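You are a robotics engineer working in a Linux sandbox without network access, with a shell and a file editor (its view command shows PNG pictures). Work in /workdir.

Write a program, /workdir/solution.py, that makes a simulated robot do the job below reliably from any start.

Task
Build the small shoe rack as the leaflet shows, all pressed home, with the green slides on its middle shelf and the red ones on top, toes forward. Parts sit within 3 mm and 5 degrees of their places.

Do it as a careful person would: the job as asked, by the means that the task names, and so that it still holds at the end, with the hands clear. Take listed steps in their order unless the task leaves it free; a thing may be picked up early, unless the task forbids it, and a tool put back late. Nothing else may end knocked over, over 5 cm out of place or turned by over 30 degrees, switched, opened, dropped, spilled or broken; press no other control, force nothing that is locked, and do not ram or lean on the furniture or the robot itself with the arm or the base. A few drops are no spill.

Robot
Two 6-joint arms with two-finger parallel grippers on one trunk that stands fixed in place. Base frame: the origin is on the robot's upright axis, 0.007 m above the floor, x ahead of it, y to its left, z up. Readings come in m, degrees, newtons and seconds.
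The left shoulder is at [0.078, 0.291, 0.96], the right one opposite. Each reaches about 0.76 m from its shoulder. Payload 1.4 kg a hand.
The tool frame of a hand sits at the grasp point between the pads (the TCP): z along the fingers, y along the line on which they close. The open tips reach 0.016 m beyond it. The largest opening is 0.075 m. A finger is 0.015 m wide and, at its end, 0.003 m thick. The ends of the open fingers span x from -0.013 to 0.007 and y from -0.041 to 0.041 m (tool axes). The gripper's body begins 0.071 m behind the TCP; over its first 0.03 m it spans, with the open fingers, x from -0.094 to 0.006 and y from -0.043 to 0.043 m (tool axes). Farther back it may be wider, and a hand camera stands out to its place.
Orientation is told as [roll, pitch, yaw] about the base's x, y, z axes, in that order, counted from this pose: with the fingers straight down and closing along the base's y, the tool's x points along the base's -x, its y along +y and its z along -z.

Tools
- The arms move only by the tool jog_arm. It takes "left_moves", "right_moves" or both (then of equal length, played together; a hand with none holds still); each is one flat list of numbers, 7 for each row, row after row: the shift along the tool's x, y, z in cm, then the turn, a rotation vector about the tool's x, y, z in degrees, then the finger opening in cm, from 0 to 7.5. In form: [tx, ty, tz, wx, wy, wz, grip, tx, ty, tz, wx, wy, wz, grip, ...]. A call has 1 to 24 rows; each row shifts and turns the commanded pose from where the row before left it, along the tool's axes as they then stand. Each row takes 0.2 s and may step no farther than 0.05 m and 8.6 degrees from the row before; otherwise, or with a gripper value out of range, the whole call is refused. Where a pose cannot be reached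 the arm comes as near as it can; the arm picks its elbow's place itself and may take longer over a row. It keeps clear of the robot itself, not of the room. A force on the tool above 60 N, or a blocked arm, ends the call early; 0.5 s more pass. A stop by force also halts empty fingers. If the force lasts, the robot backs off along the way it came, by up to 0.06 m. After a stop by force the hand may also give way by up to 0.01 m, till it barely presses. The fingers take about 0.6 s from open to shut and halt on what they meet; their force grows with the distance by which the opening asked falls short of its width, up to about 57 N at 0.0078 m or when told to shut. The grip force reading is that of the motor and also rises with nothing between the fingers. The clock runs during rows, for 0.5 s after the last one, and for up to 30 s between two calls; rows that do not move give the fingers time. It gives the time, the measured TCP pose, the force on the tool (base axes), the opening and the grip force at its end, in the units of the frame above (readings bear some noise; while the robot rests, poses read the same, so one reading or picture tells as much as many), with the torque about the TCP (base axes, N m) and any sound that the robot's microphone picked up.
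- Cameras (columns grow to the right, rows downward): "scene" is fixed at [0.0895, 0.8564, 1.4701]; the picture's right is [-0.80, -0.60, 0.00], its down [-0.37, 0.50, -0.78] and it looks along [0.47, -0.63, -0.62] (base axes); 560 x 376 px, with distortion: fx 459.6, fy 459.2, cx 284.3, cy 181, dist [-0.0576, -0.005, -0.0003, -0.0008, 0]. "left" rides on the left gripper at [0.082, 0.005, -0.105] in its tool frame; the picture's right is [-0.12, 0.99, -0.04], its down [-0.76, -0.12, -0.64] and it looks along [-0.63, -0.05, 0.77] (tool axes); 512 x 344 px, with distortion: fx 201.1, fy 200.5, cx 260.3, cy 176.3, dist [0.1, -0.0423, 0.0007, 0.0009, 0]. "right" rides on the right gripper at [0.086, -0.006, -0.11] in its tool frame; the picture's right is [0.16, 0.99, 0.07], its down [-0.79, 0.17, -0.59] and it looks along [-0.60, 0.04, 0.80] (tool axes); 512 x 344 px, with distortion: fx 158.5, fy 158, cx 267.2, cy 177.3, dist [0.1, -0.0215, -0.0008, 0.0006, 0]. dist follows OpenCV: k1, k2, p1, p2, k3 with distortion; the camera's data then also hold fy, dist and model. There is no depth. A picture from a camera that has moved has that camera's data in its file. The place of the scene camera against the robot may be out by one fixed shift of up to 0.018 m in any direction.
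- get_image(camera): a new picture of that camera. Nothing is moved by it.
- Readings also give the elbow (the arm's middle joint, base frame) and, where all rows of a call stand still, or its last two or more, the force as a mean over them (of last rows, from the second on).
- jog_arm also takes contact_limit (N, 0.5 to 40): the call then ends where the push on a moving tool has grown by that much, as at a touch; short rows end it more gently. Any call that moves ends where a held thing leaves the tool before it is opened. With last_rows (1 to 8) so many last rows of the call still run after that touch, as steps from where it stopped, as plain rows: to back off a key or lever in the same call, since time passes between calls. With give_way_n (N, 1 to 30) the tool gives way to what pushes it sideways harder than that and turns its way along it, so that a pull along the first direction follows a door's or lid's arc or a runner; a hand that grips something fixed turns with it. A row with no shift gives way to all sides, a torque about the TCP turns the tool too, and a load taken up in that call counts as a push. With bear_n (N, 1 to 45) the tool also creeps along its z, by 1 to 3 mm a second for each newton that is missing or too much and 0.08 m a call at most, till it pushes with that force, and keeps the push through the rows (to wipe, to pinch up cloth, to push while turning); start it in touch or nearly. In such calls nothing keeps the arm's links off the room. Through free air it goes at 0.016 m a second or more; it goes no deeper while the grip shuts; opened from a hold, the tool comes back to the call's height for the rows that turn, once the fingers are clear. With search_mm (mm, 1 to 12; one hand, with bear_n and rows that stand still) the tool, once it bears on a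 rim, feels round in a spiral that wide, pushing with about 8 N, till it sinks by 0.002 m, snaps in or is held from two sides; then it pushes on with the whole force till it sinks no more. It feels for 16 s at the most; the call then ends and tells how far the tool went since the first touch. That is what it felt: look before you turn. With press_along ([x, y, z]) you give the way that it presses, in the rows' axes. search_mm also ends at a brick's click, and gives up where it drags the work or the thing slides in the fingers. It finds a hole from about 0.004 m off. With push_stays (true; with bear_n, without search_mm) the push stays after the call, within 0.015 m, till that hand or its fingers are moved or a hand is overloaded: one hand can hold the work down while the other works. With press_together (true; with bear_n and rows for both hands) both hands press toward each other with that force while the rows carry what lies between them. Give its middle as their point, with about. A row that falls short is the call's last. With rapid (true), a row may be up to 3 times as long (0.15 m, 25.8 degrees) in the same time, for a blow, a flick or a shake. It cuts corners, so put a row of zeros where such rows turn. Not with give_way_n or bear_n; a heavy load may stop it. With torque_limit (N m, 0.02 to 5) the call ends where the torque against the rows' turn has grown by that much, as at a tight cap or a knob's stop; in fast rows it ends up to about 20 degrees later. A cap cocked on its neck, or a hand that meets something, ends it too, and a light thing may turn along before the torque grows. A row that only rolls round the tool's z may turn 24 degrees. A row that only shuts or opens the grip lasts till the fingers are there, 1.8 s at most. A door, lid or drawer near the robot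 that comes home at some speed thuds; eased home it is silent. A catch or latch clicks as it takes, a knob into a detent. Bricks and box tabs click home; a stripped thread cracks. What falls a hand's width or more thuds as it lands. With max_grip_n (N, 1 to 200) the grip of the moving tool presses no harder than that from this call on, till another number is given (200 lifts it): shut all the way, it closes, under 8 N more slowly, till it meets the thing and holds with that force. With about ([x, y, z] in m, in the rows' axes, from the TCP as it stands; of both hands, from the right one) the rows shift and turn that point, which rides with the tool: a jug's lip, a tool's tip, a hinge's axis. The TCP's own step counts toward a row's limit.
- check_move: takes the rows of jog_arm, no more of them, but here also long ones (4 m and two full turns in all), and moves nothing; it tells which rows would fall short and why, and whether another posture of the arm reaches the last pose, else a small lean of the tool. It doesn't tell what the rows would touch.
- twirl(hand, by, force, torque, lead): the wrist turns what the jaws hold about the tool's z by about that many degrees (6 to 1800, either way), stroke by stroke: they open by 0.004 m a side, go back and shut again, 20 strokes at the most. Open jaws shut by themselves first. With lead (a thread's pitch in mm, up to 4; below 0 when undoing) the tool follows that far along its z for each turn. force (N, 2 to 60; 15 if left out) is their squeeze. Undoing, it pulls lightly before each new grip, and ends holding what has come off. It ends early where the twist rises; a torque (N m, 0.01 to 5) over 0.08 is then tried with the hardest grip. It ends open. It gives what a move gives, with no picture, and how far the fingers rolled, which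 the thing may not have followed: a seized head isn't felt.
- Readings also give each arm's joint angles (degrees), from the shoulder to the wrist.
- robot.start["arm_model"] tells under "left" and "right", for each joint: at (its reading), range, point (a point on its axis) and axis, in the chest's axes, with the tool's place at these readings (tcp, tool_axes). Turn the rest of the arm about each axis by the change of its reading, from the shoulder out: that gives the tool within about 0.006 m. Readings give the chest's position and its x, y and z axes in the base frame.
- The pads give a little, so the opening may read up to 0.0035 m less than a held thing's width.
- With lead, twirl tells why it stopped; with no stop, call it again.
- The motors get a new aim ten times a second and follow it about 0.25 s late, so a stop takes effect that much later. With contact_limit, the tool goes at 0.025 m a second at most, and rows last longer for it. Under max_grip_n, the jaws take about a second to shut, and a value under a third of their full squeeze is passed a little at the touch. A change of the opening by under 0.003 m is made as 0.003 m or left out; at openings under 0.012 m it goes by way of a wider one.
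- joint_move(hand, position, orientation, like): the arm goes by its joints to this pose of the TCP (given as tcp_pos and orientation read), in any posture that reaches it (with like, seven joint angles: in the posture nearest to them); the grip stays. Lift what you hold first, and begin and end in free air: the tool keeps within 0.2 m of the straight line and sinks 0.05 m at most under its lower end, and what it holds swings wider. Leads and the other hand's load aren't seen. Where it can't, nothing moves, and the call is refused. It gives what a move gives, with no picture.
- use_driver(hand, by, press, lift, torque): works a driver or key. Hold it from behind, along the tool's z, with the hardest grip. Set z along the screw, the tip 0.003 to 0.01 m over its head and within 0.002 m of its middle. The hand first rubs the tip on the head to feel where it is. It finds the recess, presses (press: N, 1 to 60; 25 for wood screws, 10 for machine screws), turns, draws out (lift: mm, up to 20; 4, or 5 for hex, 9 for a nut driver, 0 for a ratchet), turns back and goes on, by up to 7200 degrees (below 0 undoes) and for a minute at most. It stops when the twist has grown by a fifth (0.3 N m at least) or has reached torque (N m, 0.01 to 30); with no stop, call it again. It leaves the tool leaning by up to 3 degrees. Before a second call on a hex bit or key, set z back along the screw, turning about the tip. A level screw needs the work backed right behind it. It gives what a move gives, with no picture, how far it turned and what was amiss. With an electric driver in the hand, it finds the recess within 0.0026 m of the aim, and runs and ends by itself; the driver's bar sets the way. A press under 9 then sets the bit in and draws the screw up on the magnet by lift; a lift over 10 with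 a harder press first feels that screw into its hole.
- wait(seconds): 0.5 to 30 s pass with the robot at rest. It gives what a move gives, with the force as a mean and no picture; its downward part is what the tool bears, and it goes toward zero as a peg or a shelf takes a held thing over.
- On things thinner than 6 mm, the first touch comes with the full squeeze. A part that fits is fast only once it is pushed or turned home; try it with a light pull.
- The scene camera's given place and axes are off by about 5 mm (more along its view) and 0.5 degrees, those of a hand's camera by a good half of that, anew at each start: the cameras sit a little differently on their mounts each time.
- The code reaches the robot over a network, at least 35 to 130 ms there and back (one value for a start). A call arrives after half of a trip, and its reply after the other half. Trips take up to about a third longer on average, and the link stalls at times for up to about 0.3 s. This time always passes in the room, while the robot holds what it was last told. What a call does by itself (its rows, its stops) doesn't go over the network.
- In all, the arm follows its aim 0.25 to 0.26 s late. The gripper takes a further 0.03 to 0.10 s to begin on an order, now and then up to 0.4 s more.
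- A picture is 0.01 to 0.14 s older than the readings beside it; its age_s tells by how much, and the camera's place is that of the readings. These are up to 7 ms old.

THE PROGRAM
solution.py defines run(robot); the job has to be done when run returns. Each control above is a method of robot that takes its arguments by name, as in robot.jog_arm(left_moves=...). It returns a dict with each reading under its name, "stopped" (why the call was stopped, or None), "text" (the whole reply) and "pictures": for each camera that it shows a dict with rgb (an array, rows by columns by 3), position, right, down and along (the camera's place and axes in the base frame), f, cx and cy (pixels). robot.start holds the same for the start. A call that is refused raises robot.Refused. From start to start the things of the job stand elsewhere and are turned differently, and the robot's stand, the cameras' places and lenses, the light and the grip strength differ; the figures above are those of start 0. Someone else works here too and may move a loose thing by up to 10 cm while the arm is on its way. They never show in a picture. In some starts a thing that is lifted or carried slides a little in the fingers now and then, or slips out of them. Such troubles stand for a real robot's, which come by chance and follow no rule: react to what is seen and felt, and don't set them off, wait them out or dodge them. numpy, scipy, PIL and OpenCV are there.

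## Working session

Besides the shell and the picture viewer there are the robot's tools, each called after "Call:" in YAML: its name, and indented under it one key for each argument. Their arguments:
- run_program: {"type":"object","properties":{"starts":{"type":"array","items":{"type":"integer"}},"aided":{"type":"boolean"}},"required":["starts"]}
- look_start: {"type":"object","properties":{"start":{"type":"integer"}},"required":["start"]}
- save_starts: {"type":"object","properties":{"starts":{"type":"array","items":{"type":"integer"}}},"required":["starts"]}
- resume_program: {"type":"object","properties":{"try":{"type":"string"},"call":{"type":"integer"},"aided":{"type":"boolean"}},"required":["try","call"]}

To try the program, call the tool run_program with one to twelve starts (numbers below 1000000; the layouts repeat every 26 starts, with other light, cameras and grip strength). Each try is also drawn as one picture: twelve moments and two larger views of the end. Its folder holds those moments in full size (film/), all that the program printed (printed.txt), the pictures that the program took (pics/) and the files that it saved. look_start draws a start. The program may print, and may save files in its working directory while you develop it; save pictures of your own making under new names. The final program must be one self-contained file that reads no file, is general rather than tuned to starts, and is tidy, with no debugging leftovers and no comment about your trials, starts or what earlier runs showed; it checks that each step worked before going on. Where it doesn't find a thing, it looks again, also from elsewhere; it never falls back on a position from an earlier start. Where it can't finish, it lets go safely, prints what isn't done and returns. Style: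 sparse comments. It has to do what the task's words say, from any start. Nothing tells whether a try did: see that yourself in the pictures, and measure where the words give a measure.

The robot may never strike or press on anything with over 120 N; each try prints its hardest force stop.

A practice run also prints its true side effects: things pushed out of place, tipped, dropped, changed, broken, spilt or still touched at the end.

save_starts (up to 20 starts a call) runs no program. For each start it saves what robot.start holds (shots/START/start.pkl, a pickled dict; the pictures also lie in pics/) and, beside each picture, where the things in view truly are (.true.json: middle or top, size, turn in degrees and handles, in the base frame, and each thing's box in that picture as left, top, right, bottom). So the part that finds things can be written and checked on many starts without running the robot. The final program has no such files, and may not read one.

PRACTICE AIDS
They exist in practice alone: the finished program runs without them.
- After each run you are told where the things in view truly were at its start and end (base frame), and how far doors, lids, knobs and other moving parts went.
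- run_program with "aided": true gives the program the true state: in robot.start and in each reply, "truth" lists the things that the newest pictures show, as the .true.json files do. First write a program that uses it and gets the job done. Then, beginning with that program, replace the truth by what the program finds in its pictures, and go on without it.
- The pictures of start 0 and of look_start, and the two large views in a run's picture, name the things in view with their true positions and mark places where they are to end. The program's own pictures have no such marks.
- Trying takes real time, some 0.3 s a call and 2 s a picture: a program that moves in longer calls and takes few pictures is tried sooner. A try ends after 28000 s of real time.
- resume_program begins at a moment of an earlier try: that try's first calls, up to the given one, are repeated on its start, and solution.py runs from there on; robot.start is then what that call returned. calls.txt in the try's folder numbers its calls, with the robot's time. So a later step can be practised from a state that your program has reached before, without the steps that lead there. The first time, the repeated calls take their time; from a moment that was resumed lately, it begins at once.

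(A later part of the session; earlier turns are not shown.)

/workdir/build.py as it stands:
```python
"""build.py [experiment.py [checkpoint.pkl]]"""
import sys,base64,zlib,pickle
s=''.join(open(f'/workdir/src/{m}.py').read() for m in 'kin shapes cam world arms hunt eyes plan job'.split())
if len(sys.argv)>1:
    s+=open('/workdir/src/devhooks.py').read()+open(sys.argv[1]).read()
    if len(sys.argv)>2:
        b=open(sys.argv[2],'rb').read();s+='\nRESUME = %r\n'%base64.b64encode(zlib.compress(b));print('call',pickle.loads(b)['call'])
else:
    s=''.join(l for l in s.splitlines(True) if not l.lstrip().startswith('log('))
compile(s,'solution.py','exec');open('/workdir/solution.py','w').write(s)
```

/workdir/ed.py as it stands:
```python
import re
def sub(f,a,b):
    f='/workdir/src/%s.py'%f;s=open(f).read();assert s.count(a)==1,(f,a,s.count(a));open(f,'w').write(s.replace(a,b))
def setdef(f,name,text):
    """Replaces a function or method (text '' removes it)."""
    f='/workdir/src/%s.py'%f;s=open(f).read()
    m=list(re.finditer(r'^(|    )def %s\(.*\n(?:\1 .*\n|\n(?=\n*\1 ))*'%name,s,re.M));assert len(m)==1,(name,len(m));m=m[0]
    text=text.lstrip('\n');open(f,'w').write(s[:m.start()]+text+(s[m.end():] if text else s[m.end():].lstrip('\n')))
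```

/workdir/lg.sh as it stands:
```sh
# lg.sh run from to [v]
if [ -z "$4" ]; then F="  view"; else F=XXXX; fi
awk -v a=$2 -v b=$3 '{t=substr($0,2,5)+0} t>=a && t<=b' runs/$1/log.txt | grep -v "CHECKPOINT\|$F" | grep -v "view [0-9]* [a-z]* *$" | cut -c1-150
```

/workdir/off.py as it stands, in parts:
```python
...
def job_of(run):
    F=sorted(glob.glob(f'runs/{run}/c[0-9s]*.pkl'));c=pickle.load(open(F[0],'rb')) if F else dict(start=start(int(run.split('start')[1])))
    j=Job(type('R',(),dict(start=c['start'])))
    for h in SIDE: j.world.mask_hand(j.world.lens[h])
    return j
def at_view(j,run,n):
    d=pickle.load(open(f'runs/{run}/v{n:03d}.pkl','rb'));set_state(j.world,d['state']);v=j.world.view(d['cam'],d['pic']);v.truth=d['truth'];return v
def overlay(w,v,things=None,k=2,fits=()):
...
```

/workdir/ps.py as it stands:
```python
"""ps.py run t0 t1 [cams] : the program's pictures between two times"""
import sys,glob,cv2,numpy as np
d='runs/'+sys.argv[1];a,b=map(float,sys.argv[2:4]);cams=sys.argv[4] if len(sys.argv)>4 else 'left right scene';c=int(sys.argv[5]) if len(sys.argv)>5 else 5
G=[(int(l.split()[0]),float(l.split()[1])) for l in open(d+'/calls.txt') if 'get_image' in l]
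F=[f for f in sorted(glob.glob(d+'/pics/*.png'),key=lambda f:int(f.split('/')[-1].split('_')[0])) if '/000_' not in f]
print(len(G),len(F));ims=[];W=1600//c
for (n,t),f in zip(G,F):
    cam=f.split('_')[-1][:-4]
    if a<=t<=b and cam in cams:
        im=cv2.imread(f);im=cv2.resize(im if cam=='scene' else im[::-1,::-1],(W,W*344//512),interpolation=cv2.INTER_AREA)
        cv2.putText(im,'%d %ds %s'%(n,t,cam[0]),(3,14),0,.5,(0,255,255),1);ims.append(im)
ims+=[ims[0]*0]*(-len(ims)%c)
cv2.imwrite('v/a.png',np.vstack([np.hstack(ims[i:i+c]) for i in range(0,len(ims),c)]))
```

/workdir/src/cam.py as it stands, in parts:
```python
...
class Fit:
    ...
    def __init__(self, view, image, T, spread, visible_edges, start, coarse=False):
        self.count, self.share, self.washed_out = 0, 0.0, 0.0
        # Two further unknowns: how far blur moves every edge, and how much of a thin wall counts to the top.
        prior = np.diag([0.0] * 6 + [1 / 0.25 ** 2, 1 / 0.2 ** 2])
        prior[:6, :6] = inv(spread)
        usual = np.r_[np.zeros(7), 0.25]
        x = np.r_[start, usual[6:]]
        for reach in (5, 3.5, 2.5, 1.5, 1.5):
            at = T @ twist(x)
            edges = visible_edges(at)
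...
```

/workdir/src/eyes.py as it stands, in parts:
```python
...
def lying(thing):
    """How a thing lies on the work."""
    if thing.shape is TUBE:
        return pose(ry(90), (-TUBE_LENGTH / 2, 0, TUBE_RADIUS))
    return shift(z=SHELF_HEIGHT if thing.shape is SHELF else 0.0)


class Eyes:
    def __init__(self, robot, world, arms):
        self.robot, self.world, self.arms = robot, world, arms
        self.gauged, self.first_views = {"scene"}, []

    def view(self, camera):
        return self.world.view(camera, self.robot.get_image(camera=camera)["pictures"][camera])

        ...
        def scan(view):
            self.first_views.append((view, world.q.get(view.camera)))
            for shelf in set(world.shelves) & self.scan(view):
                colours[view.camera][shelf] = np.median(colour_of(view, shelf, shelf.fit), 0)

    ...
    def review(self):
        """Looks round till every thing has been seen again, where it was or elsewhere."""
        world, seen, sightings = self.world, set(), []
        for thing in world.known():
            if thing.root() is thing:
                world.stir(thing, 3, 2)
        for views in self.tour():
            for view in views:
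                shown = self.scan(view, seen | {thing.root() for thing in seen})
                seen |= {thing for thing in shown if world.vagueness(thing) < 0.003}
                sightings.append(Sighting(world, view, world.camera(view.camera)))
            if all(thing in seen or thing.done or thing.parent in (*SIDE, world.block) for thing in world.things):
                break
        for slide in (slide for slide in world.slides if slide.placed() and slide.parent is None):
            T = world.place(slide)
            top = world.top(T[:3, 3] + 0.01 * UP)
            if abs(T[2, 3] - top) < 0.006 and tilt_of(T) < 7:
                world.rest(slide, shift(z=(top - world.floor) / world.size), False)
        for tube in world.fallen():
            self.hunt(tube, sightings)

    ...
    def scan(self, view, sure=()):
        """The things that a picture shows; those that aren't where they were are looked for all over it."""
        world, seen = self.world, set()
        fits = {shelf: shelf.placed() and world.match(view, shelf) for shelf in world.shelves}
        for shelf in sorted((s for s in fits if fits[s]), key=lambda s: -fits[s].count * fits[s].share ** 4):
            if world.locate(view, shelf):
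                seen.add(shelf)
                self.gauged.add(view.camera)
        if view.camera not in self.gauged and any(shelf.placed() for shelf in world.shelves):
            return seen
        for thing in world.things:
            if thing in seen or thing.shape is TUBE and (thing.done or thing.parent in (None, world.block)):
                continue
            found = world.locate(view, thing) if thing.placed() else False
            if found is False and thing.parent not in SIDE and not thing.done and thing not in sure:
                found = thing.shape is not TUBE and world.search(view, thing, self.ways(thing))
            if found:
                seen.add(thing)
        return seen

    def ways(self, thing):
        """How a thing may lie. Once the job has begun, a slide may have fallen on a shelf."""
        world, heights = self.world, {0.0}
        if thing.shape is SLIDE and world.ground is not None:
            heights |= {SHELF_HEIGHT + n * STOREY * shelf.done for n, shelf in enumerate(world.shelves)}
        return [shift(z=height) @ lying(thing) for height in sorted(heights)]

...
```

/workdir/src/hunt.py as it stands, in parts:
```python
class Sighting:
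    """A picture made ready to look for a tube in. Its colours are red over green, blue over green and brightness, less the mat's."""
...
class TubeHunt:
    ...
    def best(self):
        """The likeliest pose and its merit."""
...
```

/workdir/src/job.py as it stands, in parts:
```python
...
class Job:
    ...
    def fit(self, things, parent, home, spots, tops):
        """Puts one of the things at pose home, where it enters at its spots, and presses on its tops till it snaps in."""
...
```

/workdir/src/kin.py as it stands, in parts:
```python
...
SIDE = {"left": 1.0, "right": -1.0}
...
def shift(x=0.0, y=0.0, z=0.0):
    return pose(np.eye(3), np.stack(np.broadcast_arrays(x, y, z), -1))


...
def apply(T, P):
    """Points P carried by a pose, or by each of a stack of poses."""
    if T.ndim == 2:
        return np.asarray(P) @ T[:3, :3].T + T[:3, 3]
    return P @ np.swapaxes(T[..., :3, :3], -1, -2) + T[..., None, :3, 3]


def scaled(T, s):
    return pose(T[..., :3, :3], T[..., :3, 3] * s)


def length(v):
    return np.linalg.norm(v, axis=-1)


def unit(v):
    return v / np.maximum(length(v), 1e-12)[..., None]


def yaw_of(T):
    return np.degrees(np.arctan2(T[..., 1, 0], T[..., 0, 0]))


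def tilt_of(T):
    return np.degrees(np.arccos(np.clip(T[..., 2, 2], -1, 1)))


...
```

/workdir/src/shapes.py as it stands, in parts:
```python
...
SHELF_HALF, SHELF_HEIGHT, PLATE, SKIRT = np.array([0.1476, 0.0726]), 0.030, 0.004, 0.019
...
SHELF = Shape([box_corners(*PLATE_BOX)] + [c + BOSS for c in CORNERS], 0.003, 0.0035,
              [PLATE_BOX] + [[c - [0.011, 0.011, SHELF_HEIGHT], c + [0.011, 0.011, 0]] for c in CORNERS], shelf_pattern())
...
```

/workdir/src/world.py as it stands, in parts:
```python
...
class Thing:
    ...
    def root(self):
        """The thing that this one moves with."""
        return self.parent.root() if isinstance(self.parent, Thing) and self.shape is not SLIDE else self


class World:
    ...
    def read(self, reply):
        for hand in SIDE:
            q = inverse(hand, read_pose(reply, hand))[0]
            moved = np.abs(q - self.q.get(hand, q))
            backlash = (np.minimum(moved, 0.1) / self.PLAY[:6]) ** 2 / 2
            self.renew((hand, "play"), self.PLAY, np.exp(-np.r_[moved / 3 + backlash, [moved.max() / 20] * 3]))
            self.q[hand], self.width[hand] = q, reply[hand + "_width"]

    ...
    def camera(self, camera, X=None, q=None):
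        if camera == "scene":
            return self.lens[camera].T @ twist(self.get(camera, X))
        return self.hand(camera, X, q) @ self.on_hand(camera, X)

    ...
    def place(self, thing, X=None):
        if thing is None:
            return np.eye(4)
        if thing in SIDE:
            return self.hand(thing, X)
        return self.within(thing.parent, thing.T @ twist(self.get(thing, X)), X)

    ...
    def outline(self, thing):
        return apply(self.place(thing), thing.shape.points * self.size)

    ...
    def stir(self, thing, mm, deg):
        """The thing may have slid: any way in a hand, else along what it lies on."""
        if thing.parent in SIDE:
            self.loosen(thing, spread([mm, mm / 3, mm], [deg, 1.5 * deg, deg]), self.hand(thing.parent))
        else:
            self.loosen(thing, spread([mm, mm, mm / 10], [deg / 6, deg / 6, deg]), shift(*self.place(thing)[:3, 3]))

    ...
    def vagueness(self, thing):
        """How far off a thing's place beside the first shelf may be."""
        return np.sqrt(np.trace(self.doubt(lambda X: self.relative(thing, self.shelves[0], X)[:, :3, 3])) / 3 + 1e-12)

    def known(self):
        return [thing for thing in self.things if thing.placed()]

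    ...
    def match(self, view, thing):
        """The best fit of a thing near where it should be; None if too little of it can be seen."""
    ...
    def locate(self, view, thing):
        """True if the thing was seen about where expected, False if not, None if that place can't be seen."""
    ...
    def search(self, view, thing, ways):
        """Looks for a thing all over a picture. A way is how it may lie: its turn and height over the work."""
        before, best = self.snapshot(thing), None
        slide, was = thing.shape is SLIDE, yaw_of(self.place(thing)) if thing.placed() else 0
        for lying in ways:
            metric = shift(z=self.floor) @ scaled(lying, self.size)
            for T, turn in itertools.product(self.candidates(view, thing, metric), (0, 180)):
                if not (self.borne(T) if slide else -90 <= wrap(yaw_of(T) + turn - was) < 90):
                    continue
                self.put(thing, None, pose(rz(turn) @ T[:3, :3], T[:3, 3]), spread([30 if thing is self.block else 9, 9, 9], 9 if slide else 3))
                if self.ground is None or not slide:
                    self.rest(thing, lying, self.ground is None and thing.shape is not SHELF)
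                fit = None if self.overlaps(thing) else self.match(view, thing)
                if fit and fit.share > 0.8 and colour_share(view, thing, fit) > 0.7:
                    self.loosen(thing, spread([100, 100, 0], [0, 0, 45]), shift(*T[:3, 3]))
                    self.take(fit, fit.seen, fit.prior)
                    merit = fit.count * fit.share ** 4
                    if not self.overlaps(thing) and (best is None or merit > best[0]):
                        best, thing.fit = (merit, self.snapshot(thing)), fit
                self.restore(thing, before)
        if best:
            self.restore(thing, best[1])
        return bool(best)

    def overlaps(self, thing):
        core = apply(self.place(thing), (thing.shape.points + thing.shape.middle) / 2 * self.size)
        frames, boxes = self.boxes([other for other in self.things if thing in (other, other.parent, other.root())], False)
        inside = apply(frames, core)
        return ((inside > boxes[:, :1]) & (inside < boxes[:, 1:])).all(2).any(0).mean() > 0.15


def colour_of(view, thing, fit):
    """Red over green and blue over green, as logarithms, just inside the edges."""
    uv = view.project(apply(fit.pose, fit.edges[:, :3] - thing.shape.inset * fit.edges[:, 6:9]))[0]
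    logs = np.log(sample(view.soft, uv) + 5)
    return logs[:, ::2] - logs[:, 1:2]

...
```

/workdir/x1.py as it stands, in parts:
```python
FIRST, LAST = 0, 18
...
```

```bash
cd /workdir && python - <<'E'
from ed import sub
sub('world','''                    if not self.overlaps(thing) and (best is None or merit > best[0]):''','''                    if not self.overlaps(thing) and not self.doubles(view, thing) and (best is None or merit > best[0]):''')
sub('world','''    def overlaps(self, thing):
        core = apply(self.place(thing), (thing.shape.points + thing.shape.middle) / 2 * self.size)
        frames, boxes = self.boxes([other for other in self.things if thing in (other, other.parent, other.root())], False)
        inside = apply(frames, core)
        return ((inside > boxes[:, :1]) & (inside < boxes[:, 1:])).all(2).any(0).mean() > 0.15
''','''    def overlaps(self, thing):
        core = apply(self.place(thing), (thing.shape.points + thing.shape.middle) / 2 * self.size)
        frames, boxes = self.boxes([other for other in self.things if thing in (other, other.parent, other.root())], False)
        inside = apply(frames, core)
        return ((inside > boxes[:, :1]) & (inside < boxes[:, 1:])).all(2).any(0).mean() > 0.15

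    def doubles(self, view, thing):
        """Whether another thing of its kind lies on the same line of sight, so that the picture may just show that one."""
        eye = self.camera(view.camera)[:3, 3]
        rays = {other: self.outline(other).mean(0) - eye for other in self.known() if other.name == thing.name}
        return sum(length(np.cross(ray, unit(rays[thing]))) < 0.018 for ray in rays.values()) > 1
''')
sub('eyes','''        world, seen, sightings = self.world, set(), []
''','''        world, seen, sure, sightings = self.world, set(), set(), []
''')
sub('eyes','''                shown = self.scan(view, seen | {thing.root() for thing in seen})
                seen |= {thing for thing in shown if world.vagueness(thing) < 0.003}
                sightings.append(Sighting(world, view, world.camera(view.camera)))
            if all(thing in seen or thing.done or thing.parent in (*SIDE, world.block) for thing in world.things):
                break
''','''                shown = self.scan(view, sure | {thing.root() for thing in sure})
                seen |= shown
                sure |= {thing for thing in shown if world.vagueness(thing) < 0.003}
                sightings.append(Sighting(world, view, world.camera(view.camera)))
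            if sure >= loose:
                break
        for slide in loose.intersection(world.slides) - seen:
            slide.parent = slide.T = None
''')
sub('eyes','''        for thing in world.known():
            if thing.root() is thing:
                world.stir(thing, 3, 2)
''','''        loose = {thing for thing in world.things if not thing.done and thing.parent not in (*SIDE, world.block)}
        for thing in world.known():
            if thing.root() is thing:
                world.stir(thing, 3, 2)
''')
E
python - <<'E'
from off import *
j=job_of('056_start244');w=j.world
v=at_view(j,'056_start244',84);a,b=w.slides[:2]
for s in w.shelves: w.locate(v,s)
w.locate(v,a);f=w.match(v,b);print(f and vars(f).keys());r=w.search(v,b,j.eyes.ways(b));print(r,w.place(b)[:3,3],w.place(a)[:3,3])
E
grep -n "TROUBLE\|STEP 13" runs/056_start206/log.txt | cut -c1-100 | head -3; cat src/plan.py
```

```text
dict_keys(['count', 'share', 'washed_out', 'seen', 'prior', 'blur'])
False [ 0.4947 -0.279   0.7552] [0.452  0.4664 0.7547]
459:[  687 #550] STEP 13 the pink shelf
471:[  709 #564] TROUBLE a move ended early: stopped in row 8 (right hand): the held thing left the 
493:[  747 #595] TROUBLE no hand can take the pink shelf


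# ---------------------------------------------------------------- choosing grips and places

NEVER, NARROW, BATCH = 1000.0, 0.005, 5000
SAME = {TUBE: np.array([flip @ pose(rz(a)) for flip in (np.eye(4), pose(rx(180), TUBE_LENGTH * UP)) for a in range(0, 360, 15)]),
        SHELF: pose(rz([0, 180])), SLIDE: np.eye(4)[None]}
# How far to the side the fingers may come down: a slide's soft, round strap makes way for them.
NUDGES = {TUBE: np.zeros(1), SHELF: np.zeros(1), SLIDE: np.array([0, -0.003, 0.003, -0.006, 0.006])}


class Grip:
    """A hand's pose in a thing, the opening to come with, the width that it holds, and its drawback."""

    def __init__(self, T, opening, width, cost):
        self.T, self.opening, self.width, self.cost = T, opening, width, cost


def grips_for(shape, s):
    if shape is TUBE:
        return [Grip(pose(tool_axes(0, tilt), (TUBE_LENGTH * s - 0.016) * UP) @ shift(z=-short), 0.04, 2 * TUBE_RADIUS * s,
                     cost + (tilt < 0)) for tilt in range(-90, 91, 6) for short, cost in ((0, 0), (0.008, 3.2), (0.011, 14))]
    if shape is SLIDE:
        strap = [Grip(pose(tool_axes(heading, tilt), np.array([0.017 + way * back, 0, 0.024]) * s), OPEN, SLIDE_WIDTH * s,
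                      abs(tilt - 15) / 40 + 60 * back)
                 for heading, way in ((0, -1), (180, 1)) for tilt in (-20, 0, 15, 25, *range(33, 75, 4)) for back in (0, 0.012)]
        aslant = [Grip(pose(rx(lean) @ tool_axes(heading, tilt), (x * s, 0, 0.029)), OPEN, SLIDE_WIDTH * s, 6 + abs(lean) / 3)
                  for heading, x in ((0, 0.011), (180, 0.023)) for tilt in (0, 15, 30, 38, 46) for lean in (-16, -8, 8, 16)]
        heel = [Grip(pose(tool_axes(0, tilt), (x * s, 0, 0.005)) @ shift(*-FINGERTIP), OPEN, 0.047 * s, 12)
                for x in (-0.02, -0.036) for tilt in range(20, 50, 5)]
        return strap + aslant + heel
    rim = [Grip(pose(tool_axes(heading, tilt), (0, RIM_AT * s, 0)), 0.026, 0.0134 * s, abs(tilt - 15) / 40)
           for heading in (0, 180) for tilt in range(-18, 55, 3)]
    edge = [Grip(pose(tool_axes(heading, 90) @ rz(roll), np.array([x, 0.002 - SHELF_HALF[1], -SKIRT / 2]) * s), 0.04, SKIRT * s,
                 1 + abs(heading - 90) / 60 + 15 * abs(x))
            for heading in range(45, 136, 15) for roll in (-90, 90) for x in (-0.05, 0, 0.05)]
    rib = [Grip(pose(tool_axes(heading, tilt), (SLOT_PITCH[0] / 2 * s, heading / 90 * (tilt - 21) * 0.00018, -0.009)) @ shift(-0.0015, 0, -0.016),
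                0.03, 0.008 * s, 12 + abs(tilt - 21) / 40) for heading in (-90, 90) for tilt in range(0, 55, 3)]
    return rim + edge + rib


def way_off(T):
    """The way that a hand leaves a grip: up, or backwards if one finger is much lower than the other."""
    return np.where(np.abs(T[..., 2, 1:2]) < 0.4, UP, -T[..., :3, 2])


def backed(T, distance):
    return pose(T[..., :3, :3], T[..., :3, 3] + np.asarray(distance)[..., None] * way_off(T))


class Planner:
    def __init__(self, world):
        self.world = world
        self.whim = 0.0  # chance's part in a choice, so that what has failed isn't tried for ever

    def grips(self, thing, hand):
        """The grips at which the hand's body stays off the thing itself."""
        s = self.world.size
        body = hand_balls(OPEN, self.world.mount[hand][:3, 3])[FINGER_BALLS:]
        grips = grips_for(thing.shape, s)
        centres = apply(np.array([grip.T for grip in grips]), body[:, :3])
        room = np.min([box_distance(centres, box * s) for box in thing.shape.boxes], 0) - body[:, 3]
        return [grip for grip, free in zip(grips, room.min(1)) if free > 0.006]

    def rate(self, hand, poses, opening, skip=(), bearing_on=None, margin=1.0):
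        """Cost of each hand pose, by the room for the joints and round the arm, there and on the way in."""
        world, flat = self.world, poses.reshape(-1, 4, 4)
        if len(flat) > BATCH:
            batches = np.array_split(flat, 1 + len(flat) // BATCH)
            return np.concatenate([self.rate(hand, batch, opening, skip, bearing_on, margin) for batch in batches]).reshape(poses.shape[:-2])
        cost, live = np.zeros(len(flat)), np.flatnonzero(inverse(hand, flat)[1] > -20)
        floor = min([world.floor] + [world.outline(thing)[:, 2].min() + 0.001 for thing in skip if thing.placed()])
        boxes = (*world.boxes(skip), floor)
        for distance in (0, 0.04):
            if not len(live):
                break
            q, room = world.joints_for(hand, backed(flat[live], distance))
            if bearing_on is not None and not distance:
                give = yielding(hand, q, apply(flat[live], bearing_on[None])[:, 0])
                cost[live] += 3 * length(give[:, 3:])
                room = np.minimum(room, 10 + joint_room(q + 45 * give))
            live, q, room = (a[room > 4 * margin] for a in (live, q, room))
            centres, radii = world.balls(hand, q, opening)
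            fingers, body = (clearance(centres[:, part], radii[part], *boxes) for part in np.s_[:FINGER_BALLS, FINGER_BALLS:])
            own = self_distance(centres[:, HAND_BALLS], radii[HAND_BALLS], centres[:, UPPER_ARM_BALLS])
            clear = np.min([fingers + 0.006, body, own], 0)
            cost[live] += 0.012 / np.clip(clear, 0.001, 0.025) + 150 * np.maximum(0.018 - body, 0)
            cost[live] += 8 / np.minimum(room, 30) + (q[:, 0] / 70) ** 4
            live = live[clear > 0.006 * margin]
        result = np.full(len(flat), NEVER)
        result[live] = cost[live]
        return result.reshape(poses.shape[:-2])

    def rate_grips(self, hand, thing, places, grips, pressing=False, margin=1.0):
        """Costs by place, grip and way round."""
        turns = scaled(SAME[thing.shape], self.world.size)
        poses = places[..., None, None, :, :] @ turns @ np.array([grip.T for grip in grips])[:, None]
        bearing_on = np.zeros(3) if pressing and thing.shape is TUBE else None
        cost = self.rate(hand, poses, max(grip.width for grip in grips) + NARROW, [thing], bearing_on, margin)
        askew = 25 * poses[..., 2, 1] ** 2 * (thing.shape is TUBE)
        own = np.array([grip.cost / 2 for grip in grips])
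        if bearing_on is not None:  # a tube that lies back between the fingers can't be seen going in
            own += [NEVER * (apply(inv(grip.T), TUBE.middle)[0] < -0.025) for grip in grips]
        return cost + askew + own[:, None]

    def turned(self, thing, grip, way):
        return Grip(scaled(SAME[thing.shape][way], self.world.size) @ grip.T, grip.opening, grip.width, grip.cost)

    def pick(self, things, goal):
        """The hand, thing and grip that get to the goal with the least trouble."""
        options = []
        grips = {hand: self.grips(things[0], hand) for hand in SIDE}
        ahead = {hand: self.rate_grips(hand, things[0], goal, grips[hand], True).min(1) for hand in SIDE}
        if things[0].shape is SLIDE:
            ahead = self.relay(things[0], goal)[0]
        if things[0].shape is SHELF:
            edge = {hand: min(cost for cost, grip in zip(ahead[hand], grips[hand]) if abs(grip.T[2, 1]) > 0.7) for hand in SIDE}
            ahead = {hand: np.minimum(ahead[hand], [4 + edge[OTHER[hand]] + 6 * grip.cost for grip in grips[hand]]) for hand in SIDE}
        for hand, (rank, thing) in itertools.product(SIDE, enumerate(thing for thing in things if thing.placed())):
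            nudges = NUDGES[thing.shape]
            cost = self.rate_grips(hand, thing, self.world.place(thing) @ shift(y=nudges), grips[hand])
            cost = (cost + 1500 * np.abs(nudges)[:, None, None]).min(0) + np.minimum(ahead[hand], 30)[:, None]
            cost += self.whim * self.world.rng.normal(3, 1, cost.shape)
            if self.world.roofed(thing):
                exits = shift(*np.vstack([far * ASLANT[far * ASLANT[:, 2] < 0.06] for far in (0.06, 0.11)]).T) @ self.world.place(thing)
                cost += self.rate_grips(hand, thing, exits[self.free(thing, exits, 0.01)], grips[hand]).min(0, initial=NEVER)
            g, way = np.unravel_index(cost.argmin(), cost.shape)
            if cost.min() < NEVER:
                in_the_way = thing in self.world.fallen() or self.world.place(thing)[2, 3] > self.world.floor + STOREY
                options.append((cost.min() + 0.6 * (rank // 2) - 100 * in_the_way, hand, thing, self.turned(thing, grips[hand][g], way)))
        if not options:
            raise Trouble(f"no hand can take the {things[0].name}")
        return min(options, key=lambda option: option[0])[1:]

    def present_grip(self, hand):
        thing = self.world.held(hand)
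        return Grip(inv(self.world.relative(thing, hand)), thing.girth + 0.012, thing.girth, 0)

    def delivery(self, hand, goal):
        """The way round in which the hand can bring what it holds to the goal, or None."""
        thing = self.world.held(hand)
        cost = self.rate_grips(hand, thing, goal, [self.present_grip(hand)], True, 0.4)[0]
        return SAME[thing.shape][cost.argmin()] if cost.min() < NEVER else None

    def push_options(self, hand, thing, point):
        """Ways for a hand's shut fingers to bear down on a point: cost, pose in the thing, spot of the hand, its arm's balls."""
        world, options = self.world, []
        ways = [(FINGERTIP, range(0, 88 if thing.shape is SHELF else 43, 3))]
        ways += [(np.array([FINGER_FRONT, 0, z]), [90]) for z in (-0.04, -0.025, -0.01) if thing.shape is TUBE]
        for spot, tilts in ways:
            poses = pose(tool_axes(*combinations(range(-120, 121, 3), tilts)), point) @ shift(*-spot)
            cost = self.rate(hand, shift(z=0.006) @ poses, 0, bearing_on=spot)
            options += [(c, T, spot) for c, T in zip(cost, poses) if c < NEVER]
        return [(cost, inv(world.place(thing)) @ T, spot, world.balls(hand, world.joints_for(hand, T)[0], 0))
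                for cost, T, spot in sorted(options, key=lambda option: option[0])[:60]]

    def pushes(self, thing, points):
        """For each of one or two points (the left one first) a hand, its pose in the thing and the spot that bears."""
        choices = []
        for hands in itertools.combinations(SIDE, len(points)):
            options = [[(hand, *option) for option in self.push_options(hand, thing, point)] for hand, point in zip(hands, points)]
            choices += itertools.product(*options)
        for choice in sorted(choices, key=lambda choice: sum(option[1] for option in choice)):
            if len(choice) == 1 or ball_distance(*choice[0][4], *choice[1][4]) > 0.04:
                return [(hand, T, spot) for hand, _, T, spot, _ in choice]
        raise Trouble(f"no hand can press the {thing.name}")

    def entry(self, hand, thing, grip):
        """The widest opening at which the fingers keep off the things around, and the hand's pose in the thing for it."""
        world, options = self.world, []
        for nudge, opening in itertools.product(NUDGES[thing.shape], np.linspace(grip.opening, grip.width + NARROW, 6)):
            T = shift(y=nudge) @ grip.T
            centres, radii = world.balls(hand, world.joints_for(hand, world.place(thing) @ T)[0], opening)
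            clear = clearance(centres[:FINGER_BALLS], radii[:FINGER_BALLS], *world.boxes([thing]), 0)
            options.append((min(clear, 0.002) - abs(nudge) / 2, opening, T))
        return max(options, key=lambda option: option[0])[1:]

    def onward(self, hand, thing, goal, count):
        """The best grips and their costs; with a goal, those that suit it, also if they come out a little off."""
        grips = self.grips(thing, hand)
        if goal is None:
            costs = self.world.rng.normal([3 + grip.cost for grip in grips], 0.5)
        else:
            ways = np.vstack([0 * UP, ring(1, 0, 4)])
            sags = pose(rot(np.radians(5 if thing.shape is SHELF else 2) * ways[1:]))
            costs = self.rate_grips(hand, thing, goal @ np.vstack([shift(*0.005 * ways.T), sags]), grips, True).min(-1)
            costs = np.where(costs[0] < NEVER, np.minimum(costs, costs[0] + 8).mean(0), NEVER)
        best = np.argsort(costs)[:count]
        return [grips[g] for g in best], costs[best]

    def free(self, thing, places, margin, skip=()):
        points = apply(places, thing.shape.points * self.world.size)
        return clearance(points, 0, *self.world.boxes([thing, *skip]), 0) > margin

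    def offers(self, hand):
        """Places in free air where the hand can hold out what it has: a shelf level, a tube roughly so."""
        world, thing, held = self.world, self.world.held(hand), self.present_grip(hand)
        *spot, heading, tilt = world.rng.uniform([0.22, -0.4, 0.14, -180, 0], [0.6, 0.4, 0.42, 180, 75], (60000, 5)).T
        turns = rz(heading) if thing.shape is SHELF else tool_axes(heading, tilt) @ held.T[:3, :3].T
        places = shift(z=world.floor) @ shift(*spot) @ pose(turns)
        fit = (inverse(hand, places @ held.T)[1] > 10) & (apply(places, box_corners(*thing.shape.boxes[0]))[..., 0].min(1) > 0.15)
        places = places[fit & ((np.abs(places[:, 2, 2]) < 0.7) | (thing.shape is SHELF))]
        return places[self.free(thing, places, 0.03)][:500 if thing.shape is SHELF else 150]

    def meeting(self, giver, goal):
        """Where one hand holds a thing out, and the grip with which the other takes it."""
        world, taker = self.world, OTHER[giver]
        thing, held, places = world.held(giver), self.present_grip(giver), self.offers(giver)
        grips, ahead = self.onward(taker, thing, goal, 70 if thing.shape is SHELF else 14)
        poses = scaled(SAME[thing.shape], world.size) @ np.array([grip.T for grip in grips])[:, None]
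        balls = {hand: hand_balls(0.04, world.mount[hand][:3, 3]) for hand in SIDE}
        apart = ball_distance(apply(poses, balls[taker][:, :3]), balls[taker][:, 3], apply(held.T, balls[giver][:, :3]), balls[giver][:, 3])
        cost = self.rate_grips(taker, thing, places, grips) + ahead[:, None] + NEVER * (apart < 0.015) + 0.2 / np.clip(apart, 0.015, 0.06)
        cost += (self.rate(giver, places @ held.T, held.opening, [thing]) + ~self.free(thing, places, 0.05))[:, None, None]
        for k, g, way in zip(*np.unravel_index(np.argsort(cost, None)[:(cost < NEVER).sum()], cost.shape)):
            theirs = world.balls(giver, world.joints_for(giver, backed(places[k] @ held.T, [0, 0.04]))[0], 0.04)
            ours = world.balls(taker, world.joints_for(taker, backed(places[k] @ poses[g, way], [0, 0.05]))[0], 0.04)
            if ball_distance(*ours, theirs[0].reshape(-1, 3), np.tile(theirs[1], 2)).min() > min(0.03, 0.8 * apart[g, way]):
                return places[k], self.turned(thing, grips[g], way)
        return None

    def stations(self, thing):
        """Free places to put a thing down: on the work, on the block or on a shelf."""
        world, n = self.world, 8000 if thing.shape is SHELF else 1500
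        spots = list(world.ground_spots(n))
        for support in world.shelves[1:] + [world.block]:
            covered = any(tube.done and tube.parent is support for tube in world.tubes)
            if thing.shape is SLIDE and support.placed() and not covered:
                top = support.shape.boxes[0, 1] * world.size
                spots += list(apply(world.place(support), top * world.rng.uniform([-0.7, -0.4, 1], [0.7, 0.4, 1], (n // 15, 3))))
        places = pose(rz(world.rng.uniform(0, 360, len(spots))), spots) @ scaled(lying(thing), world.size)
        return places[self.free(thing, shift(z=0.01) @ places, 0.008)]

    def relay(self, thing, goal):
        """Costs of getting to the goal, by way of places to grip anew: for each hand's grips, and for those places."""
        places, direct, here = self.stations(thing), {}, {}
        for hand in SIDE:
            grips = self.grips(thing, hand)
            direct[hand] = self.rate_grips(hand, thing, goal, grips, True).min(-1)
            here[hand] = self.rate_grips(hand, thing, places, grips).min(-1)
        ahead = direct
        for _ in range(3):
            onward = 2 + np.min([(here[hand] + ahead[hand]).min(1) for hand in SIDE], 0)
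            ahead = {hand: np.minimum(direct[hand], (here[hand] + onward[:, None]).min(0, initial=NEVER)) for hand in SIDE}
        return ahead, places, onward

    def station(self, hand, goal):
        """Where to put down what the hand holds; with a goal, on the way there. What can't be laid flat is set on one end."""
        thing, held = self.world.held(hand), self.present_grip(hand)
        places, onward = (self.stations(thing), 0) if goal is None else self.relay(thing, goal)[1:]
        for tip in [np.eye(3)] + [turn(way * deg) for deg in (20, 45) for turn in (ry, rx) for way in (1, -1)]:
            lift = -apply(lying(thing) @ pose(tip), thing.shape.points)[:, 2].min() * self.world.size
            tipped = shift(z=lift) @ places @ pose(tip)
            cost = onward + self.rate(hand, tipped @ held.T, held.opening, [thing])
            if (cost < NEVER).any():
                return tipped[cost.argmin()]
        return None
```

```bash
cd /workdir && sed -i 's/self.count, self.share, self.washed_out = 0, 0.0, 0.0/self.count, self.share, self.washed_out = 0, 0.0, 1.0/; s/washed_out/unclear/g' src/cam.py src/world.py && bash lg.sh 056_start206 687 750 v | cut -c1-190 | head -34; python ps.py 056_start206 700 745 "scene right" 4
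```

```text
[  687 #550]   view 261 left bl1(267,0.89,0.8) cr0(103,0.84,2.0) pi2(209,0.98,0.4) gr5(70,0.74,1.0)
[  687 #550]   view 262 right bl1(500,0.90,0.2) cr0(199,0.90,0.4)
[  687 #550]   view 263 scene bl1(183,0.98,0.1)
[  687 #550] slide off [ 0.6 -1.2 -0.2] [ 0.07 -0.17  0.28]
[  687 #550] STEP 13 the pink shelf
[  691 #551] > take right pink shelf2 tilt 15
[  696 #554]   view 264 right bl1(169,0.97,0.8) pi2(405,0.99,1.0)
[  696 #554]   view 265 scene bl1(80,0.90,0.1)
[  697 #557]   view 266 right bl1(164,0.98,1.4) pi2(395,0.99,1.1)
[  697 #557]   view 267 scene bl1(80,0.90,0.1)
[  700 #560]   view 268 right bl1(137,0.93,0.6) pi2(335,0.97,0.7)
[  700 #560]   view 269 scene bl1(79,0.89,0.1)
[  700 #560] grip miss [-0.3  0.9 -0.1] [-0.07 -0.32 -0.09] nudge 0.0 26.0
[  701 #561] width 0.013 0.01365152638944706
[  706 #563] > hand_over right 
[  709 #563] ROBOT stopped in row 8 (right hand): the held thing left the tool; the commanded pose is now the measured one []
[  709 #564] TROUBLE a move ended early: stopped in row 8 (right hand): the held thing left the tool; the commanded pose is now the measured one
[  709 #564] > draw_back
[  711 #566] > release right
[  716 #570] > review
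[  718 #574]   view 270 scene bl1(213,0.97,0.1) cr0(76,0.90,0.2) S:pi2=False BL3(99,0.82,0.2) gr4(121,0.97,0.6) re6(144,0.99,0.2)
[  718 #574]   view 271 left bl1(324,0.94,0.9) cr0(106,0.93,0.9) S:pi2=False gr4(81,0.73,0.3) gr5(58,0.77,0.2) !re7(0,0.00,0.0) S:re7=False
[  718 #574]   view 272 right bl1(331,0.97,0.6) cr0(119,0.94,1.3) S:pi2=False BL3(50,0.86,1.4) gr4(79,0.81,1.5) !re7(38,0.32,0.3) S:re7=False
[  726 #579]   view 273 scene bl1(212,0.98,0.1) cr0(106,0.88,0.1) S:pi2=False BL3(109,0.89,0.3) gr4(92,0.94,0.2) gr5(104,1.00,0.5) re6(143,0.99,0.1)
[  726 #579]   view 274 left cr0(179,0.90,0.4) S:pi2=False gr4(105,0.88,0.7) gr5(79,0.87,1.8) !re7(31,0.31,0.5) S:re7=False
[  726 #579]   view 275 right bl1(168,0.86,0.7) cr0(106,0.78,0.6) S:pi2=False !BL3(67,0.70,0.8) gr4(84,0.83,0.6) gr5(84,0.92,0.2) re6(96,0.91,0.3)
[  734 #585]   view 276 scene bl1(212,0.97,0.1) cr0(76,0.83,0.1) S:pi2=False BL3(110,0.89,0.3) gr5(77,0.82,0.1) re6(142,0.98,0.1)
[  734 #585]   view 277 left bl1(287,0.98,0.7) cr0(233,0.87,0.6) S:pi2=False gr4(84,0.80,0.6) gr5(51,0.82,0.6) re6(108,0.90,0.4)
[  734 #585]   view 278 right bl1(153,0.94,0.8) cr0(77,0.97,0.8) S:pi2=False gr4(33,0.82,0.5) !re7(70,0.56,0.4) S:re7=False
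[  734 #587]   view 279 scene bl1(210,0.97,0.1) cr0(75,0.83,0.1) S:pi2=False BL3(109,0.89,0.3) gr5(78,0.82,0.1) re6(143,0.99,0.1)
[  734 #587]   view 280 left bl1(286,0.98,0.1) cr0(235,0.88,0.2) S:pi2=False gr4(84,0.80,0.3) gr5(51,0.82,0.3) re6(113,0.93,0.3)
[  734 #587]   view 281 right bl1(163,0.96,0.6) cr0(74,0.96,0.3) S:pi2=False gr4(32,0.80,0.6) !re7(68,0.54,0.5) S:re7=False
[  741 #591]   view 282 scene bl1(87,0.96,0.1) S:pi2=False BL3(107,0.86,0.1) gr4(55,0.98,0.1) re6(145,1.00,0.1)
[  741 #591]   view 283 left bl1(365,0.92,1.2) cr0(86,0.94,0.9) S:pi2=False BL3(202,0.98,1.4) gr4(72,0.74,0.6) re6(114,0.98,0.8) !re7(32,0.35,0.9) S:r
395 395
```

View /workdir/v/a.png

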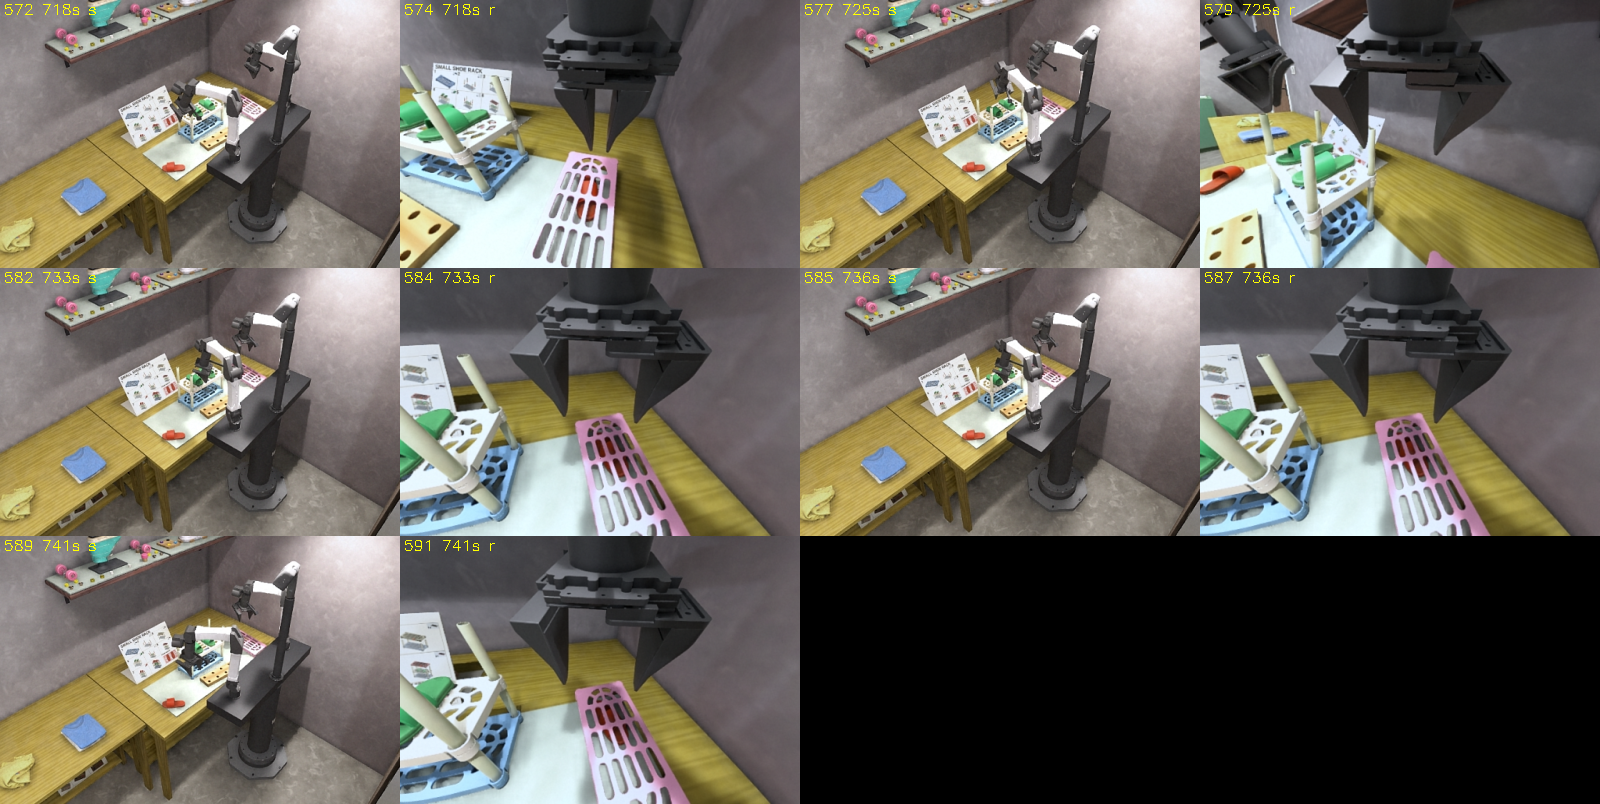

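```bash
cd /workdir && python - <<'E'
from ed import sub
sub('eyes','''        for slide in loose.intersection(world.slides) - seen:
            slide.parent = slide.T = None
''','''        self.missed = loose - seen
''')
sub('eyes','''self.gauged, self.first_views = {"scene"}, []''','''self.gauged, self.missed, self.first_views = {"scene"}, set(), []''')
sub('eyes','''            if found is False and thing.parent not in SIDE and not thing.done and thing not in sure:
''','''            gone = found is False or not found and thing in self.missed
            if gone and thing.parent not in SIDE and not thing.done and thing not in sure:
''')
sub('eyes','''        """How a thing may lie. Once the job has begun, a slide may have fallen on a shelf."""
''','''        """How a thing may lie. Once the job has begun, a slide may have fallen on a shelf, or a shelf on something else."""
''')
sub('eyes','''        return [shift(z=height) @ lying(thing) for height in sorted(heights)]''','''        if thing in world.shelves[1:] and world.ground is not None:
            heights |= {0.015, 0.03}
        return [shift(z=height) @ lying(thing) for height in sorted(heights)]''')
sub('world','''            metric = shift(z=self.floor) @ scaled(lying, self.size)
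''','''            metric = shift(z=self.floor) @ scaled(lying, self.size)
            askew = slide or lying[2, 3] > SHELF_HEIGHT
''')
sub('world','''9, 9], 9 if slide else 3))
                if self.ground is None or not slide:''','''9, 9], 9 if askew else 3))
                if self.ground is None or not askew:''')
E
cat > t55.py <<'E'
from off import *
run='056_start206';j=job_of(run);w=j.world
for n in range(270,287):
    v=at_view(j,run,n);p=w.shelves[2]
    for s in w.shelves[:2]: w.locate(v,s)
    t0=time.time();r=w.search(v,p,j.eyes.ways(p))
    print(n,v.camera,r,r and (apply(w.place(p),SHELF.middle).round(3),round(yaw_of(w.place(p))),round(tilt_of(w.place(p)),1),p.fit.count,p.fit.share.round(2)),round(time.time()-t0,1))
E
python t55.py
```

```text
270 scene True (array([0.432, 0.138, 0.801]), 85, np.float64(2.1), np.int64(208), np.float64(0.95)) 1.4
271 left False False 1.1
272 right True (array([ 0.354, -0.268,  0.791]), -3, np.float64(5.4), np.int64(467), np.float64(0.99)) 1.9
273 scene True (array([0.432, 0.138, 0.801]), 85, np.float64(2.1), np.int64(205), np.float64(0.94)) 1.4
274 left True (array([ 0.355, -0.269,  0.79 ]), -3, np.float64(5.9), np.int64(452), np.float64(0.97)) 2.1
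275 right False False 0.9
276 scene True (array([0.432, 0.139, 0.802]), 85, np.float64(2.3), np.int64(209), np.float64(0.95)) 1.4
277 left False False 1.0
278 right True (array([ 0.355, -0.267,  0.791]), -3, np.float64(5.6), np.int64(504), np.float64(0.99)) 2.0
279 scene True (array([0.432, 0.139, 0.802]), 85, np.float64(2.2), np.int64(208), np.float64(0.93)) 1.4
280 left False False 1.0
281 right True (array([ 0.356, -0.267,  0.79 ]), -3, np.float64(5.8), np.int64(505), np.float64(0.99)) 2.0
282 scene True (array([0.434, 0.139, 0.802]), 85, np.float64(1.1), np.int64(88), np.float64(0.9)) 1.1
283 left False False 1.0
284 right True (array([ 0.356, -0.268,  0.79 ]), -3, np.float64(5.8), np.int64(500), np.float64(0.99)) 2.1
285 scene True (array([ 0.357, -0.272,  0.788]), -3, np.float64(6.0), np.int64(121), np.float64(0.99)) 1.5
286 left False False 0.6
```

```bash
cd /workdir && python - <<'E'
from ed import sub
sub('world','''if other.name == thing.name}
        return sum(length(np.cross(ray, unit(rays[thing]))) < 0.018 for ray in rays.values()) > 1''','''if other.shape is thing.shape}
        return sum(length(np.cross(ray, unit(rays[thing]))) < 0.85 * thing.shape.boxes[0, 1, 1] for ray in rays.values()) > 1''')
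E
python t55.py | cut -c1-70; cat x1.py; tail -25 src/devhooks.py; ls runs/056_start206/c*.pkl; sed -n 563,571p runs/056_start206/calls.txt
```

```text
270 scene True (array([ 0.347, -0.252,  0.802]), -3, np.float64(5.2), 
271 left False False 1.1
272 right True (array([ 0.354, -0.268,  0.791]), -3, np.float64(5.4), 
273 scene True (array([ 0.345, -0.251,  0.803]), -3, np.float64(4.2), 
274 left True (array([ 0.355, -0.269,  0.79 ]), -3, np.float64(5.9), n
275 right False False 0.9
276 scene True (array([ 0.345, -0.25 ,  0.803]), -3, np.float64(4.2), 
277 left False False 1.0
278 right True (array([ 0.355, -0.267,  0.791]), -3, np.float64(5.6), 
279 scene True (array([ 0.345, -0.25 ,  0.803]), -3, np.float64(4.1), 
280 left False False 1.0
281 right True (array([ 0.356, -0.267,  0.79 ]), -3, np.float64(5.8), 
282 scene False False 1.1
283 left False False 1.1
284 right True (array([ 0.356, -0.268,  0.79 ]), -3, np.float64(5.8), 
285 scene True (array([ 0.357, -0.272,  0.788]), -3, np.float64(6.0), 
286 left False False 0.6
FIRST, LAST = 0, 18
def run(robot):
    trace(Job, 'take', 'release', 'hand_over', 'put_down', 'draw_back'); trace(Eyes, 'watch', 'review', 'hunt')
    olower = Job.lower
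    def lower(j, *a):
        checkpoint(j, 's%d' % n); return olower(j, *a)
    Job.lower = lower; n = -1
    try:
        job = dev_job(robot)
        for n, (name, f, a) in list(enumerate(job.steps()))[FIRST:LAST]:
            checkpoint(job, n); log('STEP', n, name); job.attempt(f, *a)
        checkpoint(job, LAST); job.let_go(); print('DONE')
    except Exception as e: log(traceback.format_exc()); print('FAILED at', n, repr(e)); n >= 0 and job.let_go()
    print([l.split('TROUBLE')[1].strip()[:50] for l in open('log.txt') if 'TROUBLE' in l][:8])
    finish()
    for t, g in zip(w.things, d.get('girth') or [SLIDE_WIDTH * w.size if t.shape is SLIDE else 0.016 for t in w.things]): t.girth = g
def checkpoint(job, name):
    a = job.arms; log('CHECKPOINT', name)
    pickle.dump(dict(state=state(job.world), arms={k: v for k, v in vars(a).items() if k not in ('robot', 'world', 'reply')}, start={k: v for k, v in a.robot.start.items() if k != 'truth'}, call=len(LOG['calls'])), open('c%s.pkl' % name, 'wb'))
def dev_job(robot):
    hook(); robot = Spy(robot)
    if 'RESUME' not in globals():
        job = Job(robot); job.eyes.survey(); flush()
        if robot.start.get('truth'): log(compare(job.world, robot.start['truth']), job.world.size)
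        return job
    import base64, zlib
    c = pickle.loads(zlib.decompress(base64.b64decode(RESUME))); robot.start = c['start']; LOG['calls'] = [None] * c['call']
    job = Job(robot)
    for h in SIDE: job.world.mask_hand(job.world.lens[h])
    set_state(job.world, c['state']); vars(job.arms).update(c['arms'])
    return job
def trace(cls, *names):
    def wrap_(f, n):
        def g(s, *a, **k):
            flush(); log('>', n, *[x if isinstance(x, str) else '%s%d' % (x.name, s.world.things.index(x)) if isinstance(x, Thing) else 'tilt %.0f' % (180 - tilt_of(x.T)) if isinstance(x, Grip) else '' for x in a])
            return f(s, *a, **k)
        return g
    for n in names: setattr(cls, n, wrap_(getattr(cls, n), n))
def finish():
    flush(); pickle.dump(LOG['calls'], open('calls.pkl', 'wb')); pickle.dump(LOG['moves'], open('moves.pkl', 'wb')); import resource; print('cpu %.0f MB %d' % (time.process_time(), resource.getrusage(0).ru_maxrss // 1024))
runs/056_start206/c0.pkl
runs/056_start206/c1.pkl
runs/056_start206/c10.pkl
runs/056_start206/c11.pkl
runs/056_start206/c12.pkl
runs/056_start206/c13.pkl
runs/056_start206/c2.pkl
runs/056_start206/c3.pkl
runs/056_start206/c4.pkl
runs/056_start206/c5.pkl
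runs/056_start206/c6.pkl
runs/056_start206/c7.pkl
runs/056_start206/c8.pkl
runs/056_start206/c9.pkl
runs/056_start206/calls.pkl
runs/056_start206/cs0.pkl
runs/056_start206/cs1.pkl
runs/056_start206/cs10.pkl
runs/056_start206/cs2.pkl
runs/056_start206/cs3.pkl
runs/056_start206/cs4.pkl
runs/056_start206/cs5.pkl
runs/056_start206/cs6.pkl
runs/056_start206/cs7.pkl
runs/056_start206/cs8.pkl
runs/056_start206/cs9.pkl
563 705.7 s jog_arm
564 708.8 s jog_arm
565 709.5 s joint_move
566 710.7 s jog_arm
567 711.4 s joint_move
568 712.6 s jog_arm
569 713.9 s jog_arm
570 715.7 s jog_arm
571 718.2 s jog_arm
```

```bash
cd /workdir && cat > mkc.py <<'E'
"""mkc.py RUN VIEW STEP: builds a solution that resumes from that view."""
import pickle,sys,os
run,n,step=sys.argv[1],int(sys.argv[2]),int(sys.argv[3])
c=pickle.load(open(f'runs/{run}/c{step}.pkl','rb'));d=pickle.load(open(f'runs/{run}/v{n:03d}.pkl','rb'))
c['state']=d['state'];c['call']=d['call'];c['arms'].update(aim=dict(d['state']['q']),opening={h:min(x,.075) for h,x in d['state']['width'].items()},adrift={'left','right'})
pickle.dump(c,open('/tmp/c.pkl','wb'));open('/tmp/xr.py','w').write(open('x1.py').read().replace('FIRST, LAST = 0, 18','FIRST, LAST = %d, %s'%(step,sys.argv[4] if len(sys.argv)>4 else 18)))
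os.system('python build.py /tmp/xr.py /tmp/c.pkl');print('call',d['call'])
E
python mkc.py 056_start206 270 13
```

```text
call 572
call 572
```

Call:
resume_program:
  try: "056_start206"
  call: 572
  aided: true

```text
start 206: the program ran to its end; ended at 1103 s after 301 calls; force stops 0; side effects: none; picture: runs/057_start206/film.png
truly, at the start (base frame, m): small blue shelf middle [0.468, 0.116, 0.775], turned 83.0 degrees; small green slide middle [0.282, -0.264, 0.785], turned 6.0 degrees; small green slide middle [0.5, 0.516, 0.785], turned 5.0 degrees; small red slide middle [0.43, -0.271, 0.785], turned -169.0 degrees; small red slide middle [0.35, 0.515, 0.785], turned 41.0 degrees; small cream shelf middle [0.418, 0.379, 0.775], turned -172.0 degrees; small pink shelf middle [0.374, -0.127, 0.775], turned 173.0 degrees; short tube middle [0.298, 0.015, 0.83], turned 97.0 degrees; short tube middle [0.251, 0.026, 0.83], turned -1.0 degrees; short tube middle [0.313, 0.085, 0.83], turned 145.0 degrees; short tube middle [0.265, 0.095, 0.83], turned -171.0 degrees; short tube middle [0.328, 0.155, 0.83], turned 40.0 degrees; short tube middle [0.28, 0.165, 0.83], turned -22.0 degrees; short tube middle [0.343, 0.225, 0.83], turned 35.0 degrees; short tube middle [0.295, 0.235, 0.83], turned 155.0 degrees; tube block middle [0.297, 0.125, 0.773], turned 78.0 degrees
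truly, at the end (base frame, m): small blue shelf middle [0.469, 0.113, 0.775], turned 83.0 degrees; small green slide middle [0.475, 0.169, 0.948], turned 174.0 degrees; small green slide middle [0.462, 0.056, 0.948], turned 173.0 degrees; small red slide middle [0.475, 0.17, 1.081], turned 173.0 degrees; small red slide middle [0.461, 0.057, 1.081], turned 174.0 degrees; small cream shelf middle [0.469, 0.113, 0.907], turned -97.0 degrees; small pink shelf middle [0.469, 0.113, 1.04], turned -97.0 degrees; short tube middle [0.389, -0.019, 0.975], turned 27.0 degrees; short tube middle [0.421, 0.259, 0.975], turned 109.0 degrees; short tube middle [0.548, 0.245, 0.975], turned -135.0 degrees; short tube middle [0.516, -0.034, 0.975], turned -151.0 degrees; short tube middle [0.389, -0.019, 0.843], turned -30.0 degrees; short tube middle [0.421, 0.259, 0.843], turned -32.0 degrees; short tube middle [0.548, 0.245, 0.843], turned 116.0 degrees; short tube middle [0.516, -0.034, 0.843], turned -140.0 degrees; tube block middle [0.301, 0.124, 0.773], turned 78.0 degrees
DONE
['no hand can take the pink shelf', 'the red slide lies off its place']
cpu 76 MB 388
```

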